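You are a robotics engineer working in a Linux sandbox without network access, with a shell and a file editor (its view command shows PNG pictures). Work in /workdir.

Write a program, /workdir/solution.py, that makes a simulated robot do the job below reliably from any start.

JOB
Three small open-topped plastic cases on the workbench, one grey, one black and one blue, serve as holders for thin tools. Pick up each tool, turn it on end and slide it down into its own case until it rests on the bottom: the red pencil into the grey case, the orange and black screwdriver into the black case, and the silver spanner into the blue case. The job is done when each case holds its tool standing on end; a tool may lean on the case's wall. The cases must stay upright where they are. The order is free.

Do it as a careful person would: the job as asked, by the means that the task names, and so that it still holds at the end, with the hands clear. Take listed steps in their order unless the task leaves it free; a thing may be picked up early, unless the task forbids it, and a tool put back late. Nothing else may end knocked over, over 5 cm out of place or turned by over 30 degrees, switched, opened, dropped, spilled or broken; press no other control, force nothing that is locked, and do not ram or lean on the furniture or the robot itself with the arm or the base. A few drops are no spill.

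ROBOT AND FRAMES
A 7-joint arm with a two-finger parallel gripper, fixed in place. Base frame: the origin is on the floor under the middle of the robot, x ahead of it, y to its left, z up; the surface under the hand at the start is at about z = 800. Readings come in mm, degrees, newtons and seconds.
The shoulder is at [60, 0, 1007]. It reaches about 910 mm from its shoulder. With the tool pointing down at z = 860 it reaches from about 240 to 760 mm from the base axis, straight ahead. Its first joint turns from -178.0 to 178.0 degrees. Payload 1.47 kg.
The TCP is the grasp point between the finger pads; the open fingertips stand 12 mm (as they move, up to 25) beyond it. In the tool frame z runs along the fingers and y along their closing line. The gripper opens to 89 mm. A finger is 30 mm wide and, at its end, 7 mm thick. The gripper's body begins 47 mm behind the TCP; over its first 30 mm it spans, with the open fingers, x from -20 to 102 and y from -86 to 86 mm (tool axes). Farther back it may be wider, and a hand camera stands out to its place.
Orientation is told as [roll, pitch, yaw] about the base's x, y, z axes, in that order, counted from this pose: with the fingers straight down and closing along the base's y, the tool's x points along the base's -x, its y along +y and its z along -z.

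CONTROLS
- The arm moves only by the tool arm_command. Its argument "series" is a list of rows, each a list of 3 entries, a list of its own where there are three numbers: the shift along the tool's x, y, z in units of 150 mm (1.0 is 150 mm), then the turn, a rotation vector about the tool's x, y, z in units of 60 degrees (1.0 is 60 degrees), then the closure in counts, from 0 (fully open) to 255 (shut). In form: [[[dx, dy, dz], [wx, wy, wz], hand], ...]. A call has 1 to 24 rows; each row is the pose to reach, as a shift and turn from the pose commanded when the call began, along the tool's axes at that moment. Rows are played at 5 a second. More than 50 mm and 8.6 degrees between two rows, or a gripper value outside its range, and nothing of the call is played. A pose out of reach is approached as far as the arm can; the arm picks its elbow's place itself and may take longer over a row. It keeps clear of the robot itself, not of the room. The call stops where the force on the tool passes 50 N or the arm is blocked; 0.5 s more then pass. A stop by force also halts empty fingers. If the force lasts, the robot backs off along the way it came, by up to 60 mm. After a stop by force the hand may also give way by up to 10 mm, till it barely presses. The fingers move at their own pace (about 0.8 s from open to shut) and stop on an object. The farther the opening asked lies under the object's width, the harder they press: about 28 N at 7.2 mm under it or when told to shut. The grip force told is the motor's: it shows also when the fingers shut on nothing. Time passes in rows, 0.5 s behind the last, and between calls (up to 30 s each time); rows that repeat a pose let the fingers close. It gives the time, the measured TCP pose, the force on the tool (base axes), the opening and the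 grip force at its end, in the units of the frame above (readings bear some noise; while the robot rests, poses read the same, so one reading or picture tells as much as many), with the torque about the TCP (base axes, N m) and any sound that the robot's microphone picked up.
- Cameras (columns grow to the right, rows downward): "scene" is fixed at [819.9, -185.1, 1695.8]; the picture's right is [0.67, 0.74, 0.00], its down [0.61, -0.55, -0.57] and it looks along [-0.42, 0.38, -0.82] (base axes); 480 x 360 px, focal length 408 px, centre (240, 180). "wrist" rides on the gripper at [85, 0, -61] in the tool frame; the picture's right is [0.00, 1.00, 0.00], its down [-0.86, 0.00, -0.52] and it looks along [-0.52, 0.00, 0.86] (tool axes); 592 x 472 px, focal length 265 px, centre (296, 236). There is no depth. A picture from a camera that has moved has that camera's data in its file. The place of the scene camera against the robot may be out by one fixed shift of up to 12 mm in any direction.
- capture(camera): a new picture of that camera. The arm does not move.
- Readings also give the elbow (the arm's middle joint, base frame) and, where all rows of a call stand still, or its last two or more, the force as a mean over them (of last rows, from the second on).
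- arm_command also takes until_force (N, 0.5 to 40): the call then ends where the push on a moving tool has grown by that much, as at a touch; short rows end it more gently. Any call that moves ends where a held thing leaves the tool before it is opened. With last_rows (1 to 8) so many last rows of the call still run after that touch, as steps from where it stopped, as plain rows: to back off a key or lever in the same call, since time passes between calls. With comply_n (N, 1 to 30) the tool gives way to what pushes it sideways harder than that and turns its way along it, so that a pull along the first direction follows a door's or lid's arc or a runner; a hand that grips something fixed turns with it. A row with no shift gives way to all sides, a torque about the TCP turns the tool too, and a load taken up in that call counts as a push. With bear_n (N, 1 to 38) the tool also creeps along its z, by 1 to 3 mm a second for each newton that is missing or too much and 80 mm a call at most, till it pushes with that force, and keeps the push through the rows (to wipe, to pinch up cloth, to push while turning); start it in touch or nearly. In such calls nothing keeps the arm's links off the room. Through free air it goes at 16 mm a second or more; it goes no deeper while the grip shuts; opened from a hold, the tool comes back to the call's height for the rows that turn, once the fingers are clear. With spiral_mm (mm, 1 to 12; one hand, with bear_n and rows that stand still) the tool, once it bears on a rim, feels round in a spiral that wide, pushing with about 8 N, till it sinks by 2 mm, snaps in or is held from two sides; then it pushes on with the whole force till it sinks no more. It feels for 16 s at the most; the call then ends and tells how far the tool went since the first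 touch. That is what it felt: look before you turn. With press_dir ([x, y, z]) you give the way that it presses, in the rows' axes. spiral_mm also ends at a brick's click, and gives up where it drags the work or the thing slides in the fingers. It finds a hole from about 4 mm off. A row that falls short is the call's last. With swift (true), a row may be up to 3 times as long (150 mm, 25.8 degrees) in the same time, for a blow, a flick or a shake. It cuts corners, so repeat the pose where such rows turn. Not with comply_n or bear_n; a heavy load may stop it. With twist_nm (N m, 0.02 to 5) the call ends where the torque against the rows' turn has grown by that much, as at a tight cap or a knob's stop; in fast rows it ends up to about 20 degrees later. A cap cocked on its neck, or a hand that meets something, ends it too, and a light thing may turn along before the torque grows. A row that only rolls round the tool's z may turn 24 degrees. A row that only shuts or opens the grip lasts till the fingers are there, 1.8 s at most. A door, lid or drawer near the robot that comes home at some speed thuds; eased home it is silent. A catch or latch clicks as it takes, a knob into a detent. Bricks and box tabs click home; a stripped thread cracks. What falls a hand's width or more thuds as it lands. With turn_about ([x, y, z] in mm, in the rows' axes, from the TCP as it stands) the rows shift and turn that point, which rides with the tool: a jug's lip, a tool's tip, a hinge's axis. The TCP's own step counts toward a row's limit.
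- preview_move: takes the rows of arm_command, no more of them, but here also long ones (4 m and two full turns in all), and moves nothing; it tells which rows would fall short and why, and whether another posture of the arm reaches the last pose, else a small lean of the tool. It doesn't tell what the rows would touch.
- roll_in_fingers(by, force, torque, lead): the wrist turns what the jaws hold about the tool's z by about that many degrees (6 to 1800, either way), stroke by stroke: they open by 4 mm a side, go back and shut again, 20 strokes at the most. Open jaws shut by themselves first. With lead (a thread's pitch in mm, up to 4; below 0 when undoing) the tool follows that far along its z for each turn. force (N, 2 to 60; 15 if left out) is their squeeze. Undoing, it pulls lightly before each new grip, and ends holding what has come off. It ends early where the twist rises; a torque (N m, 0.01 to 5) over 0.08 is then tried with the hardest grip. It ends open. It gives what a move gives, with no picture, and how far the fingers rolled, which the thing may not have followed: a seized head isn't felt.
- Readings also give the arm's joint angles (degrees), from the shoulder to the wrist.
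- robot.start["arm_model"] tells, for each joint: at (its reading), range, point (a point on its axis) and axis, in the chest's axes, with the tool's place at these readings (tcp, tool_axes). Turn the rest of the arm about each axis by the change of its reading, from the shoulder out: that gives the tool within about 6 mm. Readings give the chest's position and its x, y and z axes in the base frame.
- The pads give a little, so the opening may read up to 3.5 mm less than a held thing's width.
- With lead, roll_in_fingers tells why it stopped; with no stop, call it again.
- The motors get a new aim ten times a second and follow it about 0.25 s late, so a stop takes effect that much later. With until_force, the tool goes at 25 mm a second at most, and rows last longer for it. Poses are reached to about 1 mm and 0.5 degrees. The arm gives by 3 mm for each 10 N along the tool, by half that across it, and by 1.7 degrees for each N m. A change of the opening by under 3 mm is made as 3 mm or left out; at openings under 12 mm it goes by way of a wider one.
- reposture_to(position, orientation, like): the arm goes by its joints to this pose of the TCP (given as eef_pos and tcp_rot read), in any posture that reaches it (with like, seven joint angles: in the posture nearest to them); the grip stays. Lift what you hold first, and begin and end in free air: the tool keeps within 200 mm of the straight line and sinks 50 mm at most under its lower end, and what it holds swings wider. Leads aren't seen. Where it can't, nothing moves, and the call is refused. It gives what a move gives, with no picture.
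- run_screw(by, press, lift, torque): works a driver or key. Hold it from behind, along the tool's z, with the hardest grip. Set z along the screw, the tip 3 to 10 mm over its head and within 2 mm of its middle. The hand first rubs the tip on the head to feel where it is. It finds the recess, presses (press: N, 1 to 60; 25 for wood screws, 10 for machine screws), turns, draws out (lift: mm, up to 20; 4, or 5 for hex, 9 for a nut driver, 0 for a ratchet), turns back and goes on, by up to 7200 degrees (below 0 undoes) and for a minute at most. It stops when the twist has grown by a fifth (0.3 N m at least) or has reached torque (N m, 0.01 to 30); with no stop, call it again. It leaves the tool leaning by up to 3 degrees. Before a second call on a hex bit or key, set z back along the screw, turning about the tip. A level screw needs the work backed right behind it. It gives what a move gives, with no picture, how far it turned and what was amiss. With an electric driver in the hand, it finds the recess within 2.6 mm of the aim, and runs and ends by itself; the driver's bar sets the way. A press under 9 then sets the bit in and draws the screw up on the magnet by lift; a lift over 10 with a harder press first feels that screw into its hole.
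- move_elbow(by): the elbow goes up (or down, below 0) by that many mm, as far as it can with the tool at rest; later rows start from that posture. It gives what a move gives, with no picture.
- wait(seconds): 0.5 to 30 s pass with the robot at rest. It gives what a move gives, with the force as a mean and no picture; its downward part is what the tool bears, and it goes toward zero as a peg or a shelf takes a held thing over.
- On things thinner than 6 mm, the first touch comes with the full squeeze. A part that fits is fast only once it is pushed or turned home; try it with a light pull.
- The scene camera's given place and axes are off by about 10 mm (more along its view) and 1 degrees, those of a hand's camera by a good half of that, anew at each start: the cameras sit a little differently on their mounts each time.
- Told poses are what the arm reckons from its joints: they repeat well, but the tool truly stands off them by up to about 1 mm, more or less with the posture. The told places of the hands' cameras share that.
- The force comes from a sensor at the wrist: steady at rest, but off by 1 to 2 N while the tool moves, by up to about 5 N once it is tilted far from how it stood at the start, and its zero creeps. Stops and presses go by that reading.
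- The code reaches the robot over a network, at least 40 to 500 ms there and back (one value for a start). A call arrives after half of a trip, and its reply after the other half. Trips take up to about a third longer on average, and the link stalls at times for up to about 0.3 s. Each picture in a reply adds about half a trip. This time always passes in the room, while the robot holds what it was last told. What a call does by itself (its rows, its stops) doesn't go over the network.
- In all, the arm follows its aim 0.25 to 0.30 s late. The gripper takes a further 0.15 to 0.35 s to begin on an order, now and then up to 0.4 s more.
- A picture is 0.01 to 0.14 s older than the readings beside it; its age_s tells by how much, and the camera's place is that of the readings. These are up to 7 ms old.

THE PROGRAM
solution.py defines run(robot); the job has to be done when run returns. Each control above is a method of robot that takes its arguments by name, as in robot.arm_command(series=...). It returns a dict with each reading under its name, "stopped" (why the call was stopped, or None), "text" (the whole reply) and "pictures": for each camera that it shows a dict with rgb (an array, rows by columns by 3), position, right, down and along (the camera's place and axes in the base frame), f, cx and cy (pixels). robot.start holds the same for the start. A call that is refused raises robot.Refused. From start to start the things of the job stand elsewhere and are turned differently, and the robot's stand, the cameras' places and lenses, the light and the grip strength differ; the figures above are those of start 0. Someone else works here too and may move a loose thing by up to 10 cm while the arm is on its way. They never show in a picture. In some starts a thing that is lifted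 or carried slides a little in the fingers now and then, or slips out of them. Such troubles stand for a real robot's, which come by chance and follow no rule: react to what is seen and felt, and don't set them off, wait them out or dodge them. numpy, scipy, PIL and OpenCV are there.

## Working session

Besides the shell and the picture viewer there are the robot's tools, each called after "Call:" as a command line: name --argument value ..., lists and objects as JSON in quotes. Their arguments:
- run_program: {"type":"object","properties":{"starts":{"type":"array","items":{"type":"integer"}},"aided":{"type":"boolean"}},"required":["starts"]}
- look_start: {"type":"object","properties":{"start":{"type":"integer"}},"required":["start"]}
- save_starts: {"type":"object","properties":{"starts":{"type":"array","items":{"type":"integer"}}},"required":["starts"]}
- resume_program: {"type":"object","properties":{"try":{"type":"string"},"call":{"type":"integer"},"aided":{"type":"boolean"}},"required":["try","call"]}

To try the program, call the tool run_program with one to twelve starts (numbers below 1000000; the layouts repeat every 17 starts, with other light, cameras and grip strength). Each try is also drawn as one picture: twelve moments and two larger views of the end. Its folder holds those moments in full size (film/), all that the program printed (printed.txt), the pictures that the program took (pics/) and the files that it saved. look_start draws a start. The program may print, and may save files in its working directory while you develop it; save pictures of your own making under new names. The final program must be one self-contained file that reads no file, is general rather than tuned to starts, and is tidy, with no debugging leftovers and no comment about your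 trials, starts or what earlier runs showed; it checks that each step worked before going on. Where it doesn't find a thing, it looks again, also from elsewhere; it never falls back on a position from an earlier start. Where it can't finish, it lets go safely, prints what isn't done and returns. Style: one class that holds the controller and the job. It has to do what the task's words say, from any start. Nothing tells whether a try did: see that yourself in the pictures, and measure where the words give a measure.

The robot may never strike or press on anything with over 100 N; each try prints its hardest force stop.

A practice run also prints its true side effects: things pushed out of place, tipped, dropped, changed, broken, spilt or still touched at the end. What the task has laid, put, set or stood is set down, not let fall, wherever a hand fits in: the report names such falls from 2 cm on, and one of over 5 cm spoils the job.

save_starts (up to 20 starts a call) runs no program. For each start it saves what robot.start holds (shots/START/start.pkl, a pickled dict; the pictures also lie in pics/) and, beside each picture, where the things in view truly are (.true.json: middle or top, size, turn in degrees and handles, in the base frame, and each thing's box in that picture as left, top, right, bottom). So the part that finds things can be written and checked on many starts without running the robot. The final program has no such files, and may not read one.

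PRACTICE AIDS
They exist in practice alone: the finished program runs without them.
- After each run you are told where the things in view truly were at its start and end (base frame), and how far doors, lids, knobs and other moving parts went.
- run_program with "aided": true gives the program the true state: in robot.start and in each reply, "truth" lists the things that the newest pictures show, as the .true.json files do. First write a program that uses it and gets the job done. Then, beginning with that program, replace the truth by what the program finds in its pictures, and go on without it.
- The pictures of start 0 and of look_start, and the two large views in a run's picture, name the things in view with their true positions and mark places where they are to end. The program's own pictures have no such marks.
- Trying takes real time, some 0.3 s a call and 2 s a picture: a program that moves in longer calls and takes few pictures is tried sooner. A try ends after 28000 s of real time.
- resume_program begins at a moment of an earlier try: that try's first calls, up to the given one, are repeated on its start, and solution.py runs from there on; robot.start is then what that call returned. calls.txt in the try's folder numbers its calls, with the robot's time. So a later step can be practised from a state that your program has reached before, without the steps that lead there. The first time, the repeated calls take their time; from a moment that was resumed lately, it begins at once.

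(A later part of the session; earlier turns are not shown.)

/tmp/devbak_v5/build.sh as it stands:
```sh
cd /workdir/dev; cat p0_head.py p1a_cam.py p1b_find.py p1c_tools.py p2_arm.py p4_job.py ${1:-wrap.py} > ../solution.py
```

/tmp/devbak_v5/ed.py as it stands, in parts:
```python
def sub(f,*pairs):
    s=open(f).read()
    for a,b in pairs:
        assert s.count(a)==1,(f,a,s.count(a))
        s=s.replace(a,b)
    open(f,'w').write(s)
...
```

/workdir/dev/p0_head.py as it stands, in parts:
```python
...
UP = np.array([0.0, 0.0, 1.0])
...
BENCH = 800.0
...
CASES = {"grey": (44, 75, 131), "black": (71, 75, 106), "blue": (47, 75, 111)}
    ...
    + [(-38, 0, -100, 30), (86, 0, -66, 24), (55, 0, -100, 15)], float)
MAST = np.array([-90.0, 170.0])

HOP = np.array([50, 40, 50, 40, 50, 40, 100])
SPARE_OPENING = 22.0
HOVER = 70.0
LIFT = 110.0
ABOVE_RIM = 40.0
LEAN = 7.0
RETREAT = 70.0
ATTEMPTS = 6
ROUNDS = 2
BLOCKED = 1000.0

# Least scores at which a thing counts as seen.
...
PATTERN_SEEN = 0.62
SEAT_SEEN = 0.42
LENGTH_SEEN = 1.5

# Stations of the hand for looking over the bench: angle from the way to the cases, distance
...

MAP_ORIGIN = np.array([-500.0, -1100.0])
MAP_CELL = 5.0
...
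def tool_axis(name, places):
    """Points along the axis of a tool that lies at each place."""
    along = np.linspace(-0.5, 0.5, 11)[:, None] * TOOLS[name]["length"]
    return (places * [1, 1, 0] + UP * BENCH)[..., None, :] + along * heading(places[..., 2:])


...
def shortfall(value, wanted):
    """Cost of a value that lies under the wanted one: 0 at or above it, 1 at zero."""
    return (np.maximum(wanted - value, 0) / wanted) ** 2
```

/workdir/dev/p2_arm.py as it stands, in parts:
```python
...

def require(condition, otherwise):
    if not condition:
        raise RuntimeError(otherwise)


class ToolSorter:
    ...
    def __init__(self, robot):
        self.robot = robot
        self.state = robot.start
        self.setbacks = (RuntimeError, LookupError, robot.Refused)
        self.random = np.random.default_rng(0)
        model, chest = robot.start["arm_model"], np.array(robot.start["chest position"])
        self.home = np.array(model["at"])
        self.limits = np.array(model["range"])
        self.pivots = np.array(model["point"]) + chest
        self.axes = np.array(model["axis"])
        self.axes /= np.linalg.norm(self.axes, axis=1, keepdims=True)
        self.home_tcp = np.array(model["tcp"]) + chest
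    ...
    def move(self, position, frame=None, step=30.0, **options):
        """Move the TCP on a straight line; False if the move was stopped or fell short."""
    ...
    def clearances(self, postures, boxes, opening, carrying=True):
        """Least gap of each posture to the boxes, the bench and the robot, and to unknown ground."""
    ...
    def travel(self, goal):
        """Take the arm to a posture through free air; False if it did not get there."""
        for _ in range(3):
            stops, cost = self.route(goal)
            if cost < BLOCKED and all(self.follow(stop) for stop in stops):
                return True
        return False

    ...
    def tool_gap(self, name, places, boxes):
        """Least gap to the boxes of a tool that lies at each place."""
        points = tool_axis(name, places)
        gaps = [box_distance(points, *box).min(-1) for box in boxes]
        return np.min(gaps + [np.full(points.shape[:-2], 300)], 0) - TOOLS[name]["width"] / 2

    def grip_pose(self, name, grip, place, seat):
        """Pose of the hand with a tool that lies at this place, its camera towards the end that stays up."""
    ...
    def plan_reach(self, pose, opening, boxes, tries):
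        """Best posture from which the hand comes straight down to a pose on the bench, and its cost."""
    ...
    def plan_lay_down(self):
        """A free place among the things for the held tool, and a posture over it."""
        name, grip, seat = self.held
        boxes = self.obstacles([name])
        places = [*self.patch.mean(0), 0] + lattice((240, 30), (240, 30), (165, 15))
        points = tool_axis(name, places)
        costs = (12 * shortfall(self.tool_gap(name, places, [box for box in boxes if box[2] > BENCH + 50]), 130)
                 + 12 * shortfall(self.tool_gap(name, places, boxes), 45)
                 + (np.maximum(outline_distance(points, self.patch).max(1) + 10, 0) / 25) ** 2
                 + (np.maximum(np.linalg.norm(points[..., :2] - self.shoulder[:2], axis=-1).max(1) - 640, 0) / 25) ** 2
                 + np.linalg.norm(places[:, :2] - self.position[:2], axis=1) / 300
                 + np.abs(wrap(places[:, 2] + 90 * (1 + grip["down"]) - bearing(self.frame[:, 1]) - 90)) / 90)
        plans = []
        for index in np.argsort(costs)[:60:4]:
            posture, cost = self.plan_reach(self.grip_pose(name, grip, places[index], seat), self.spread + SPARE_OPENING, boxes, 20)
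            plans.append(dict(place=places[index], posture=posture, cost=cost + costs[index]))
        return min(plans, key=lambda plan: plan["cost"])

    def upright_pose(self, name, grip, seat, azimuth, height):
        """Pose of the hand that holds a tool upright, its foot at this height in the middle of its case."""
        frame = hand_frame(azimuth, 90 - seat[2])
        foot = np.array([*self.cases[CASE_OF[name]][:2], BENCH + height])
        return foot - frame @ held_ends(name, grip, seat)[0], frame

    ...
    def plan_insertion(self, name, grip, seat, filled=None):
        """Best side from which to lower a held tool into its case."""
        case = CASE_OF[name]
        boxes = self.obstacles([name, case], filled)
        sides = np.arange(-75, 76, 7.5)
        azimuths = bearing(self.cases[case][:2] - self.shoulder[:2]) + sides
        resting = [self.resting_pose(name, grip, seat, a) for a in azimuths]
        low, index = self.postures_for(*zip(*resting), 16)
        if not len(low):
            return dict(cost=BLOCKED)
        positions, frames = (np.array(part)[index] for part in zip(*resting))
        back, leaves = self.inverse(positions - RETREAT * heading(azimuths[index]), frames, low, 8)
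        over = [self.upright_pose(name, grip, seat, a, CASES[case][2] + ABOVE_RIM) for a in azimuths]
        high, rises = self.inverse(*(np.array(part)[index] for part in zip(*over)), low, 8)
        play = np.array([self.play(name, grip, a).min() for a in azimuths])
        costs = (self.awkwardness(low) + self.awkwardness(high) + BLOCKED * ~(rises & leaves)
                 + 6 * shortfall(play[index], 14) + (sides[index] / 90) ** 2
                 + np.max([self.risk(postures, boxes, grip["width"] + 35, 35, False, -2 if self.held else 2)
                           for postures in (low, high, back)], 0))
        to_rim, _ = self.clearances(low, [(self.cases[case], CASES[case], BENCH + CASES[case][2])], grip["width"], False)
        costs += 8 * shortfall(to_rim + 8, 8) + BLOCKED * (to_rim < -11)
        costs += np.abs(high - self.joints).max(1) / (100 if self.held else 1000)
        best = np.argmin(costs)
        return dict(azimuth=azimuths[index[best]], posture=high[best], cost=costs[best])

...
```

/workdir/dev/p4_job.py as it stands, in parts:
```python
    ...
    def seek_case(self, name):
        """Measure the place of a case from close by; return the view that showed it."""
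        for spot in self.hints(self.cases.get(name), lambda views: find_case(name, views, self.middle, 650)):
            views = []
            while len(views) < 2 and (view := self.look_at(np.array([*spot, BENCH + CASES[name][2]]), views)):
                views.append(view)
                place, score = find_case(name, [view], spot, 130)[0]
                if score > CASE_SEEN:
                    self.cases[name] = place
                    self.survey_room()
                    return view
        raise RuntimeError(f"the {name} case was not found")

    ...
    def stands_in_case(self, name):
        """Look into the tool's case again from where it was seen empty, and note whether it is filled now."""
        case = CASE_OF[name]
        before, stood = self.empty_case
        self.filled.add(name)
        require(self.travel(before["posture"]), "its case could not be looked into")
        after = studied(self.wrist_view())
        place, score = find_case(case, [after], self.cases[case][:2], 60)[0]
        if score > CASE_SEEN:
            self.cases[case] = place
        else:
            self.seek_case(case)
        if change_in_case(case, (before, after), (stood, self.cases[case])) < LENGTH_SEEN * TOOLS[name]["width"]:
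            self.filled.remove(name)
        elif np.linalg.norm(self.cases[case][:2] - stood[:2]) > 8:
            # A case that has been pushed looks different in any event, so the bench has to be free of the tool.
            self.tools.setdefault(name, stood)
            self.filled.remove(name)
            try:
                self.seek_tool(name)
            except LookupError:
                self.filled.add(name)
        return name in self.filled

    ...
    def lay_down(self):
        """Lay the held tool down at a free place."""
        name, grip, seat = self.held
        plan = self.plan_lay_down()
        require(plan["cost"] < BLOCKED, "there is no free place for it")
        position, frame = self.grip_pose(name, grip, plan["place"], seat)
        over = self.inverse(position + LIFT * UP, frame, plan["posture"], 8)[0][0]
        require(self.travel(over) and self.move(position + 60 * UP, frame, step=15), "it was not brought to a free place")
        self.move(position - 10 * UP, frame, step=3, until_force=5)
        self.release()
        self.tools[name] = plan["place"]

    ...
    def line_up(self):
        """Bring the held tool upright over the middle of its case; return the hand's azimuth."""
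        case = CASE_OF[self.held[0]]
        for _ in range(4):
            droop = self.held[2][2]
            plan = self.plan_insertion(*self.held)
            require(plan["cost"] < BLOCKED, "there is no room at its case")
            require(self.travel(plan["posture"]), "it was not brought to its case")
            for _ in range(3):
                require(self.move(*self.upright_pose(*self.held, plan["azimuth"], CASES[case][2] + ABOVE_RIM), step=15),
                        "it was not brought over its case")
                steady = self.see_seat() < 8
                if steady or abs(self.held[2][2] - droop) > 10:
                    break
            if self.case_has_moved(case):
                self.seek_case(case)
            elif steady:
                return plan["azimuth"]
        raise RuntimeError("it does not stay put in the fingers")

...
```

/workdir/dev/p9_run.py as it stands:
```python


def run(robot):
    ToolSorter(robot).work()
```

```bash
cd /workdir/dev; python - <<'E'
from ed import *
sub('p2_arm.py',('''        points = tool_axis(name, places)
        costs = (12 * shortfall(self.tool_gap(name, places, [box for box in boxes if box[2] > BENCH + 50]), 130)
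''','''        points = tool_axis(name, places)
        reach = np.linalg.norm(points[..., :2] - self.shoulder[:2], axis=-1).max(1)
        costs = (12 * shortfall(self.tool_gap(name, places, [box for box in boxes if box[2] > BENCH + 50]), 130)
'''),
('''(np.maximum(np.linalg.norm(points[..., :2] - self.shoulder[:2], axis=-1).max(1) - 640, 0) / 25) ** 2''','''(np.maximum(reach - 640, 0) / 25) ** 2'''),
('''            posture, cost = self.plan_reach(self.grip_pose(name, grip, places[index], seat), self.spread + SPARE_OPENING, boxes, 20)
''','''            pose = self.grip_pose(name, grip, places[index], seat)
            posture, cost = self.plan_reach(pose, self.spread + SPARE_OPENING, boxes, 20)
'''),
('''        to_rim, _ = self.clearances(low, [(self.cases[case], CASES[case], BENCH + CASES[case][2])], grip["width"], False)
''','''        own_case = (self.cases[case], CASES[case], BENCH + CASES[case][2])
        to_rim, _ = self.clearances(low, [own_case], grip["width"], False)
'''),
('self.setbacks = (RuntimeError, LookupError, robot.Refused)','self.setbacks = (RuntimeError, LookupError, ValueError, cv2.error, robot.Refused)'),
('''def require(condition, otherwise):
    if''','''def require(condition, otherwise):
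    """Give up the present attempt, with this reason, unless the condition holds."""
    if'''))
sub('p4_job.py',('''        require(self.travel(over) and self.move(position + 60 * UP, frame, step=15), "it was not brought to a free place")
''','''        require(self.travel(over) and self.move(position + 60 * UP, frame, step=15),
                "it was not brought to a free place")
'''),
('''                require(self.move(*self.upright_pose(*self.held, plan["azimuth"], CASES[case][2] + ABOVE_RIM), step=15),
                        "it was not brought over its case")
''','''                pose = self.upright_pose(*self.held, plan["azimuth"], CASES[case][2] + ABOVE_RIM)
                require(self.move(*pose, step=15), "it was not brought over its case")
'''),
('raise RuntimeError(f"the {name} case was not found")','raise LookupError(f"the {name} case was not found")'),
('''        else:
            self.seek_case(case)
        if change_in_case''','''        else:
            try:
                self.seek_case(case)
            except LookupError:
                self.filled.remove(name)
                raise
        if change_in_case'''))
sub('p0_head.py',('''MAST = np.array([-90.0, 170.0])

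HOP = np.array([50, 40, 50, 40, 50, 40, 100])
SPARE_OPENING = 22.0
HOVER = 70.0
LIFT = 110.0
ABOVE_RIM = 40.0
LEAN = 7.0
RETREAT = 70.0
ATTEMPTS = 6
ROUNDS = 2
BLOCKED = 1000.0
''','''MAST = np.array([-90.0, 170.0])  # the post on the robot's stand

HOP = np.array([50, 40, 50, 40, 50, 40, 100])  # largest turn of each joint in one move
SPARE_OPENING = 22.0  # how much wider than the tool the fingers come down
HOVER = 70.0  # height over the grip for the last look at a tool
LIFT = 110.0  # height to which a tool is lifted before it is carried
ABOVE_RIM = 40.0  # height of a tool's foot over its case before it goes in
LEAN = 7.0  # angle at which a tool is left leaning
RETREAT = 70.0  # how far the hand draws back from a standing tool
ATTEMPTS = 6  # for one tool in a row
ROUNDS = 2  # over the tools that are left
BLOCKED = 1000.0  # cost from which a plan is impossible
'''),
('''SEAT_SEEN = 0.42
LENGTH_SEEN = 1.5
''','''SEAT_SEEN = 0.42
LENGTH_SEEN = 1.5  # least length of a tool that has to show in the opening of its case
'''),
('MAP_ORIGIN = ','# Grid on which the free ground is noted.\nMAP_ORIGIN = '))
E
sh build.sh p9_run.py; cd ..; awk 'length>118{print FILENAME":"FNR": "length}' solution.py; python -c "import solution"; sed -n '/def stands_in_case/,/def pick/p' solution.py
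```

```text
    def stands_in_case(self, name):
        """Look into the tool's case again from where it was seen empty, and note whether it is filled now."""
        case = CASE_OF[name]
        before, stood = self.empty_case
        self.filled.add(name)
        require(self.travel(before["posture"]), "its case could not be looked into")
        after = studied(self.wrist_view())
        place, score = find_case(case, [after], self.cases[case][:2], 60)[0]
        if score > CASE_SEEN:
            self.cases[case] = place
        else:
            try:
                self.seek_case(case)
            except LookupError:
                self.filled.remove(name)
                raise
        if change_in_case(case, (before, after), (stood, self.cases[case])) < LENGTH_SEEN * TOOLS[name]["width"]:
            self.filled.remove(name)
        elif np.linalg.norm(self.cases[case][:2] - stood[:2]) > 8:
            # A case that has been pushed looks different in any event, so the bench has to be free of the tool.
            self.tools.setdefault(name, stood)
            self.filled.remove(name)
            try:
                self.seek_tool(name)
            except LookupError:
                self.filled.add(name)
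        return name in self.filled

    # ------------------------------------------------------------ the job

    def pick(self, name, plan):
```

Call:
run_program --starts '[204,205,206,207,208,209,210,211,212,213,214,215]'

```text
start 204: the program ran to its end; ended at 298 s after 144 calls; force stops 0; side effects: none; picture: runs/019_start204/film.png
truly, at the start (base frame, mm): pencil middle [508.0, 484.0, 804.0], turned 166.0 degrees; rivet case middle [660.0, -52.0, 865.0], turned -81.0 degrees; cross screwdriver middle [332.0, 336.0, 815.0], turned -38.0 degrees; drill bit case middle [484.0, 170.0, 853.0], turned -84.0 degrees; spanner middle [543.0, -61.0, 804.0], turned 77.0 degrees; driver bit case middle [614.0, 360.0, 855.0], turned -73.0 degrees
truly, at the end (base frame, mm): pencil middle [684.0, -37.0, 889.0], turned 50.0 degrees; rivet case middle [660.0, -52.0, 865.0], turned -81.0 degrees; cross screwdriver middle [506.0, 154.0, 905.0], turned -40.0 degrees; drill bit case middle [484.0, 170.0, 853.0], turned -84.0 degrees; spanner middle [643.0, 359.0, 890.0], turned -26.0 degrees; driver bit case middle [614.0, 360.0, 855.0], turned -73.0 degrees; feeder jar middle [766.0, -30.0, 886.0], turned 180.0 degrees; feeder jar middle [867.0, 22.0, 886.0], turned 180.0 degrees; feeder jar lid middle [766.0, -30.0, 807.0], turned 180.0 degrees; feeder jar lid middle [867.0, 22.0, 807.0], turned 180.0 degrees
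Setback with the spanner: the fingers missed it.
The pencil stands in the grey case.
The screwdriver stands in the black case.
The spanner stands in the blue case.

start 205: the program ran to its end; ended at 386 s after 205 calls; force stops 0; side effects: none; picture: runs/019_start205/film.png
truly, at the start (base frame, mm): pencil middle [221.0, 506.0, 804.0], turned -90.0 degrees; rivet case middle [713.0, 418.0, 865.0], turned -155.0 degrees; cross screwdriver middle [503.0, 472.0, 815.0], turned 24.0 degrees; drill bit case middle [356.0, 605.0, 853.0], turned 37.0 degrees; spanner middle [590.0, 286.0, 804.0], turned 102.0 degrees; driver bit case middle [549.0, 663.0, 855.0], turned -130.0 degrees
truly, at the end (base frame, mm): pencil middle [735.0, 399.0, 890.0], turned -21.0 degrees; rivet case middle [714.0, 418.0, 865.0], turned -155.0 degrees; cross screwdriver middle [360.0, 632.0, 906.0], turned 88.0 degrees; drill bit case middle [356.0, 605.0, 853.0], turned 37.0 degrees; spanner middle [539.0, 688.0, 889.0], turned -79.0 degrees; driver bit case middle [549.0, 663.0, 855.0], turned -130.0 degrees; feeder jar middle [846.0, 520.0, 886.0], turned -135.0 degrees; feeder jar lid middle [846.0, 520.0, 807.0], turned -135.0 degrees; feeder jar middle [880.0, 629.0, 886.0], turned -135.0 degrees; feeder jar lid middle [880.0, 629.0, 807.0], turned -135.0 degrees
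Setback with the pencil: it slipped out of the fingers.
Setback with the pencil: it slipped out of the fingers.
Setback with the pencil: it slipped out of the fingers.
Setback with the pencil: the fingers missed it.
The pencil stands in the grey case.
The screwdriver stands in the black case.
The spanner stands in the blue case.

start 206: the program ran to its end; ended at 266 s after 136 calls; force stops 0; side effects: none; picture: runs/019_start206/film.png
truly, at the start (base frame, mm): pencil middle [161.0, 552.0, 804.0], turned -10.0 degrees; rivet case middle [601.0, 455.0, 865.0], turned -153.0 degrees; cross screwdriver middle [247.0, 389.0, 815.0], turned -127.0 degrees; drill bit case middle [321.0, 696.0, 853.0], turned 93.0 degrees; spanner middle [469.0, 284.0, 804.0], turned 118.0 degrees; driver bit case middle [363.0, 530.0, 855.0], turned 133.0 degrees
truly, at the end (base frame, mm): pencil middle [599.0, 484.0, 889.0], turned -101.0 degrees; rivet case middle [601.0, 456.0, 865.0], turned -153.0 degrees; cross screwdriver middle [340.0, 714.0, 906.0], turned 50.0 degrees; drill bit case middle [321.0, 696.0, 853.0], turned 93.0 degrees; spanner middle [372.0, 556.0, 889.0], turned -100.0 degrees; driver bit case middle [363.0, 530.0, 855.0], turned 133.0 degrees; feeder jar middle [775.0, 450.0, 886.0], turned -135.0 degrees; feeder jar middle [810.0, 558.0, 886.0], turned -135.0 degrees; feeder jar lid middle [775.0, 450.0, 807.0], turned -135.0 degrees; feeder jar lid middle [810.0, 558.0, 807.0], turned -135.0 degrees
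Setback with the screwdriver: it is no longer where it lay.
The pencil stands in the grey case.
The screwdriver stands in the black case.
The spanner stands in the blue case.

start 207: the program ran to its end; ended at 306 s after 134 calls; force stops 0; side effects: none; picture: runs/019_start207/film.png
truly, at the start (base frame, mm): pencil middle [493.0, 101.0, 804.0], turned -103.0 degrees; rivet case middle [618.0, -333.0, 865.0], turned -26.0 degrees; cross screwdriver middle [379.0, 94.0, 815.0], turned -108.0 degrees; drill bit case middle [618.0, 110.0, 853.0], turned 68.0 degrees; spanner middle [338.0, -407.0, 804.0], turned -32.0 degrees; driver bit case middle [509.0, -135.0, 855.0], turned -71.0 degrees; hand brush middle [580.0, 330.0, 839.0], turned 174.0 degrees; glue bottle middle [280.0, 400.0, 887.0], turned -150.0 degrees; paint brush middle [500.0, 460.0, 808.0], turned -177.0 degrees
truly, at the end (base frame, mm): pencil middle [640.0, -314.0, 890.0], turned 20.0 degrees; rivet case middle [618.0, -333.0, 865.0], turned -26.0 degrees; cross screwdriver middle [645.0, 121.0, 905.0], turned 25.0 degrees; drill bit case middle [618.0, 110.0, 853.0], turned 68.0 degrees; spanner middle [536.0, -142.0, 890.0], turned 167.0 degrees; driver bit case middle [509.0, -135.0, 855.0], turned -71.0 degrees; feeder jar middle [716.0, -380.0, 886.0], turned 180.0 degrees; feeder jar middle [817.0, -328.0, 886.0], turned 180.0 degrees; feeder jar lid middle [716.0, -380.0, 807.0], turned 180.0 degrees; feeder jar lid middle [817.0, -328.0, 807.0], turned 180.0 degrees; lower nuc lid middle [953.0, -74.0, 1056.0], turned -155.0 degrees; upper nuc box middle [953.0, -74.0, 1188.0], turned -155.0 degrees; hive frame middle [968.0, -108.0, 1194.0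], turned -155.0 degrees; hive frame middle [954.0, -74.0, 1194.0], turned -155.0 degrees; hive frame middle [984.0, -141.0, 1194.0], turned -155.0 degrees; hive frame middle [937.0, -41.0, 1194.0], turned -155.0 degrees
Setback with the screwdriver: it is no longer where it lay.
The pencil stands in the grey case.
The screwdriver stands in the black case.
The spanner stands in the blue case.

start 208: the program ran to its end; ended at 231 s after 121 calls; force stops 0; side effects: none; picture: runs/019_start208/film.png
truly, at the start (base frame, mm): pencil middle [293.0, 530.0, 804.0], turned 48.0 degrees; rivet case middle [573.0, 573.0, 865.0], turned -141.0 degrees; cross screwdriver middle [539.0, 267.0, 815.0], turned 50.0 degrees; drill bit case middle [493.0, 697.0, 853.0], turned 171.0 degrees; spanner middle [556.0, 405.0, 804.0], turned -115.0 degrees; driver bit case middle [679.0, 381.0, 855.0], turned -45.0 degrees
truly, at the end (base frame, mm): pencil middle [598.0, 559.0, 889.0], turned 177.0 degrees; rivet case middle [573.0, 573.0, 865.0], turned -141.0 degrees; cross screwdriver middle [513.0, 712.0, 906.0], turned 34.0 degrees; drill bit case middle [493.0, 697.0, 853.0], turned 171.0 degrees; spanner middle [707.0, 389.0, 890.0], turned 15.0 degrees; driver bit case middle [679.0, 381.0, 855.0], turned -46.0 degrees; feeder jar middle [846.0, 521.0, 886.0], turned -135.0 degrees; feeder jar middle [880.0, 629.0, 886.0], turned -135.0 degrees
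The pencil stands in the grey case.
The screwdriver stands in the black case.
The spanner stands in the blue case.

start 209: the program ran to its end; ended at 289 s after 155 calls; force stops 0; side effects: none; picture: runs/019_start209/film.png
truly, at the start (base frame, mm): pencil middle [130.0, 648.0, 804.0], turned 22.0 degrees; rivet case middle [568.0, 388.0, 865.0], turned 158.0 degrees; cross screwdriver middle [287.0, 460.0, 815.0], turned -166.0 degrees; drill bit case middle [300.0, 815.0, 853.0], turned -25.0 degrees; spanner middle [425.0, 326.0, 804.0], turned 15.0 degrees; driver bit case middle [598.0, 625.0, 855.0], turned 75.0 degrees
truly, at the end (base frame, mm): pencil middle [589.0, 408.0, 890.0], turned 33.0 degrees; rivet case middle [569.0, 388.0, 865.0], turned 158.0 degrees; cross screwdriver middle [292.0, 840.0, 906.0], turned 110.0 degrees; drill bit case middle [300.0, 815.0, 853.0], turned -25.0 degrees; spanner middle [627.0, 630.0, 890.0], turned -153.0 degrees; driver bit case middle [598.0, 625.0, 855.0], turned 75.0 degrees; feeder jar middle [775.0, 591.0, 886.0], turned -135.0 degrees
Setback with the spanner: the fingers missed it.
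The pencil stands in the grey case.
The screwdriver stands in the black case.
The spanner stands in the blue case.

start 210: the program ran to its end; ended at 253 s after 122 calls; force stops 0; side effects: none; picture: runs/019_start210/film.png
truly, at the start (base frame, mm): pencil middle [81.0, 512.0, 804.0], turned -98.0 degrees; rivet case middle [639.0, 426.0, 865.0], turned 11.0 degrees; cross screwdriver middle [288.0, 390.0, 815.0], turned -171.0 degrees; drill bit case middle [229.0, 658.0, 853.0], turned 154.0 degrees; spanner middle [527.0, 169.0, 804.0], turned 177.0 degrees; driver bit case middle [398.0, 504.0, 855.0], turned -161.0 degrees
truly, at the end (base frame, mm): pencil middle [645.0, 456.0, 890.0], turned -125.0 degrees; rivet case middle [640.0, 427.0, 865.0], turned 11.0 degrees; cross screwdriver middle [221.0, 683.0, 905.0], turned 110.0 degrees; drill bit case middle [229.0, 657.0, 853.0], turned 154.0 degrees; spanner middle [405.0, 530.0, 890.0], turned -105.0 degrees; driver bit case middle [398.0, 504.0, 855.0], turned -161.0 degrees; feeder jar middle [775.0, 450.0, 886.0], turned -135.0 degrees; feeder jar middle [810.0, 558.0, 886.0], turned -135.0 degrees; feeder jar lid middle [775.0, 450.0, 807.0], turned -135.0 degrees; feeder jar lid middle [810.0, 558.0, 807.0], turned -135.0 degrees
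The pencil stands in the grey case.
The screwdriver stands in the black case.
The spanner stands in the blue case.

start 211: the program ran to its end; ended at 459 s after 246 calls; force stops 0; side effects: none; picture: runs/019_start211/film.png
truly, at the start (base frame, mm): pencil middle [409.0, 212.0, 804.0], turned 165.0 degrees; rivet case middle [647.0, -316.0, 865.0], turned -121.0 degrees; cross screwdriver middle [512.0, 31.0, 815.0], turned -88.0 degrees; drill bit case middle [692.0, -35.0, 853.0], turned -42.0 degrees; spanner middle [427.0, -323.0, 804.0], turned 42.0 degrees; driver bit case middle [592.0, 183.0, 855.0], turned 97.0 degrees; feeder jar middle [816.0, -280.0, 886.0], turned 180.0 degrees
truly, at the end (base frame, mm): pencil middle [675.0, -321.0, 889.0], turned 17.0 degrees; rivet case middle [647.0, -316.0, 865.0], turned -121.0 degrees; cross screwdriver middle [722.0, -31.0, 905.0], turned 7.0 degrees; drill bit case middle [693.0, -35.0, 853.0], turned -42.0 degrees; spanner middle [616.0, 197.0, 889.0], turned -126.0 degrees; driver bit case middle [592.0, 183.0, 855.0], turned 97.0 degrees; feeder jar middle [816.0, -280.0, 886.0], turned 180.0 degrees; feeder jar middle [917.0, -228.0, 886.0], turned 180.0 degrees; feeder jar lid middle [816.0, -280.0, 807.0], turned 180.0 degrees; feeder jar lid middle [917.0, -228.0, 807.0], turned 180.0 degrees
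Setback with the screwdriver: it slipped out of the fingers.
Setback with the screwdriver: it slipped out of the fingers.
Setback with the spanner: it slipped out of the fingers.
Setback with the spanner: it slipped out of the fingers.
Setback with the spanner: it slipped out of the fingers.
Setback with the spanner: it slipped out of the fingers.
The pencil stands in the grey case.
The screwdriver stands in the black case.
The spanner stands in the blue case.

start 212: the program ran to its end; ended at 418 s after 220 calls; force stops 0; side effects: none; picture: runs/019_start212/film.png
truly, at the start (base frame, mm): pencil middle [334.0, 336.0, 804.0], turned -56.0 degrees; rivet case middle [650.0, -153.0, 865.0], turned -35.0 degrees; cross screwdriver middle [383.0, 153.0, 815.0], turned 40.0 degrees; drill bit case middle [642.0, 320.0, 853.0], turned 12.0 degrees; spanner middle [528.0, -19.0, 804.0], turned -76.0 degrees; driver bit case middle [581.0, 183.0, 855.0], turned -121.0 degrees
truly, at the end (base frame, mm): pencil middle [644.0, -181.0, 890.0], turned -84.0 degrees; rivet case middle [650.0, -153.0, 865.0], turned -35.0 degrees; cross screwdriver middle [665.0, 302.0, 906.0], turned -35.0 degrees; drill bit case middle [642.0, 320.0, 853.0], turned 12.0 degrees; spanner middle [612.0, 184.0, 890.0], turned -172.0 degrees; driver bit case middle [581.0, 183.0, 855.0], turned -121.0 degrees; feeder jar middle [766.0, -130.0, 886.0], turned 180.0 degrees; feeder jar lid middle [766.0, -130.0, 807.0], turned 180.0 degrees; feeder jar middle [867.0, -78.0, 886.0], turned 180.0 degrees; sandpaper middle [595.0, -442.0, 801.0], its own corners [[674.0, -417.0, 800.0], [582.0, -361.0, 800.0], [517.0, -468.0, 800.0], [609.0, -524.0, 800.0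]], 100% lying open; extension cord middle [834.0, -494.0, 1145.0]; feeder jar lid middle [867.0, -78.0, 807.0], turned 180.0 degrees
Setback with the screwdriver: it slipped out of the fingers.
Setback with the screwdriver: it slipped out of the fingers.
Setback with the screwdriver: it slipped out of the fingers.
Setback with the screwdriver: it slipped out of the fingers.
The pencil stands in the grey case.
The screwdriver stands in the black case.
The spanner stands in the blue case.

start 213: the program ran to its end; ended at 289 s after 132 calls; force stops 0; side effects: none; picture: runs/019_start213/film.png
truly, at the start (base frame, mm): pencil middle [351.0, 408.0, 804.0], turned 81.0 degrees; rivet case middle [795.0, 284.0, 865.0], turned 94.0 degrees; cross screwdriver middle [431.0, 285.0, 815.0], turned -130.0 degrees; drill bit case middle [619.0, 530.0, 853.0], turned -81.0 degrees; spanner middle [573.0, 277.0, 804.0], turned -100.0 degrees; driver bit case middle [701.0, 359.0, 855.0], turned 69.0 degrees
truly, at the end (base frame, mm): pencil middle [825.0, 275.0, 889.0], turned 129.0 degrees; rivet case middle [796.0, 283.0, 865.0], turned 95.0 degrees; cross screwdriver middle [637.0, 550.0, 905.0], turned 51.0 degrees; drill bit case middle [619.0, 530.0, 853.0], turned -81.0 degrees; spanner middle [728.0, 349.0, 890.0], turned -171.0 degrees; driver bit case middle [701.0, 358.0, 855.0], turned 69.0 degrees; feeder jar middle [881.0, 414.0, 886.0], turned -135.0 degrees; feeder jar lid middle [881.0, 414.0, 807.0], turned -135.0 degrees; feeder jar middle [916.0, 523.0, 886.0], turned -135.0 degrees; feeder jar lid middle [916.0, 523.0, 807.0], turned -135.0 degrees
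The pencil stands in the grey case.
The screwdriver stands in the black case.
The spanner stands in the blue case.

start 214: the program ran to its end; ended at 284 s after 130 calls; force stops 0; side effects: none; picture: runs/019_start214/film.png
truly, at the start (base frame, mm): pencil middle [308.0, 451.0, 804.0], turned -125.0 degrees; rivet case middle [769.0, 375.0, 865.0], turned 68.0 degrees; cross screwdriver middle [343.0, 303.0, 815.0], turned 167.0 degrees; drill bit case middle [472.0, 634.0, 853.0], turned -61.0 degrees; spanner middle [556.0, 387.0, 804.0], turned -80.0 degrees; driver bit case middle [389.0, 557.0, 855.0], turned 55.0 degrees
truly, at the end (base frame, mm): pencil middle [798.0, 376.0, 889.0], turned 15.0 degrees; rivet case middle [769.0, 375.0, 865.0], turned 68.0 degrees; cross screwdriver middle [483.0, 661.0, 906.0], turned 68.0 degrees; drill bit case middle [472.0, 634.0, 853.0], turned -61.0 degrees; spanner middle [376.0, 581.0, 889.0], turned -79.0 degrees; driver bit case middle [389.0, 557.0, 855.0], turned 55.0 degrees; feeder jar middle [881.0, 415.0, 886.0], turned -135.0 degrees; feeder jar middle [916.0, 523.0, 886.0], turned -135.0 degrees; feeder jar lid middle [881.0, 415.0, 807.0], turned -135.0 degrees; feeder jar lid middle [916.0, 523.0, 807.0], turned -135.0 degrees
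The pencil stands in the grey case.
The screwdriver stands in the black case.
The spanner stands in the blue case.

start 215: the program ran to its end; ended at 245 s after 126 calls; force stops 0; side effects: none; picture: runs/019_start215/film.png
truly, at the start (base frame, mm): pencil middle [498.0, 320.0, 804.0], turned -119.0 degrees; rivet case middle [701.0, -96.0, 865.0], turned 148.0 degrees; cross screwdriver middle [426.0, 101.0, 815.0], turned -92.0 degrees; drill bit case middle [572.0, 121.0, 853.0], turned -154.0 degrees; spanner middle [529.0, -47.0, 804.0], turned -94.0 degrees; driver bit case middle [670.0, 300.0, 855.0], turned -71.0 degrees
truly, at the end (base frame, mm): pencil middle [724.0, -80.0, 890.0], turned 13.0 degrees; rivet case middle [701.0, -96.0, 865.0], turned 148.0 degrees; cross screwdriver middle [598.0, 111.0, 905.0], turned -26.0 degrees; drill bit case middle [572.0, 121.0, 853.0], turned -154.0 degrees; spanner middle [701.0, 300.0, 890.0], turned -28.0 degrees; driver bit case middle [670.0, 300.0, 855.0], turned -71.0 degrees; feeder jar middle [816.0, -80.0, 886.0], turned 180.0 degrees; feeder jar lid middle [816.0, -80.0, 807.0], turned 180.0 degrees; feeder jar middle [917.0, -28.0, 886.0], turned 180.0 degrees; feeder jar lid middle [917.0, -28.0, 807.0], turned 180.0 degrees; sandpaper middle [645.0, -393.0, 801.0], its own corners [[724.0, -368.0, 800.0], [632.0, -311.0, 800.0], [566.0, -418.0, 800.0], [658.0, -474.0, 800.0]], 100% lying open
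The pencil stands in the grey case.
The screwdriver stands in the black case.
The spanner stands in the blue case.
```

```bash
cd /workdir; wc -l solution.py; ls runs | tail -15; md5sum solution.py
```

```text
1531 solution.py
018_start181
018_start182
018_start184
019_start204
019_start205
019_start206
019_start207
019_start208
019_start209
019_start210
019_start211
019_start212
019_start213
019_start214
019_start215
5177792d955ef187737a8a21ee23a6b6  solution.py
```

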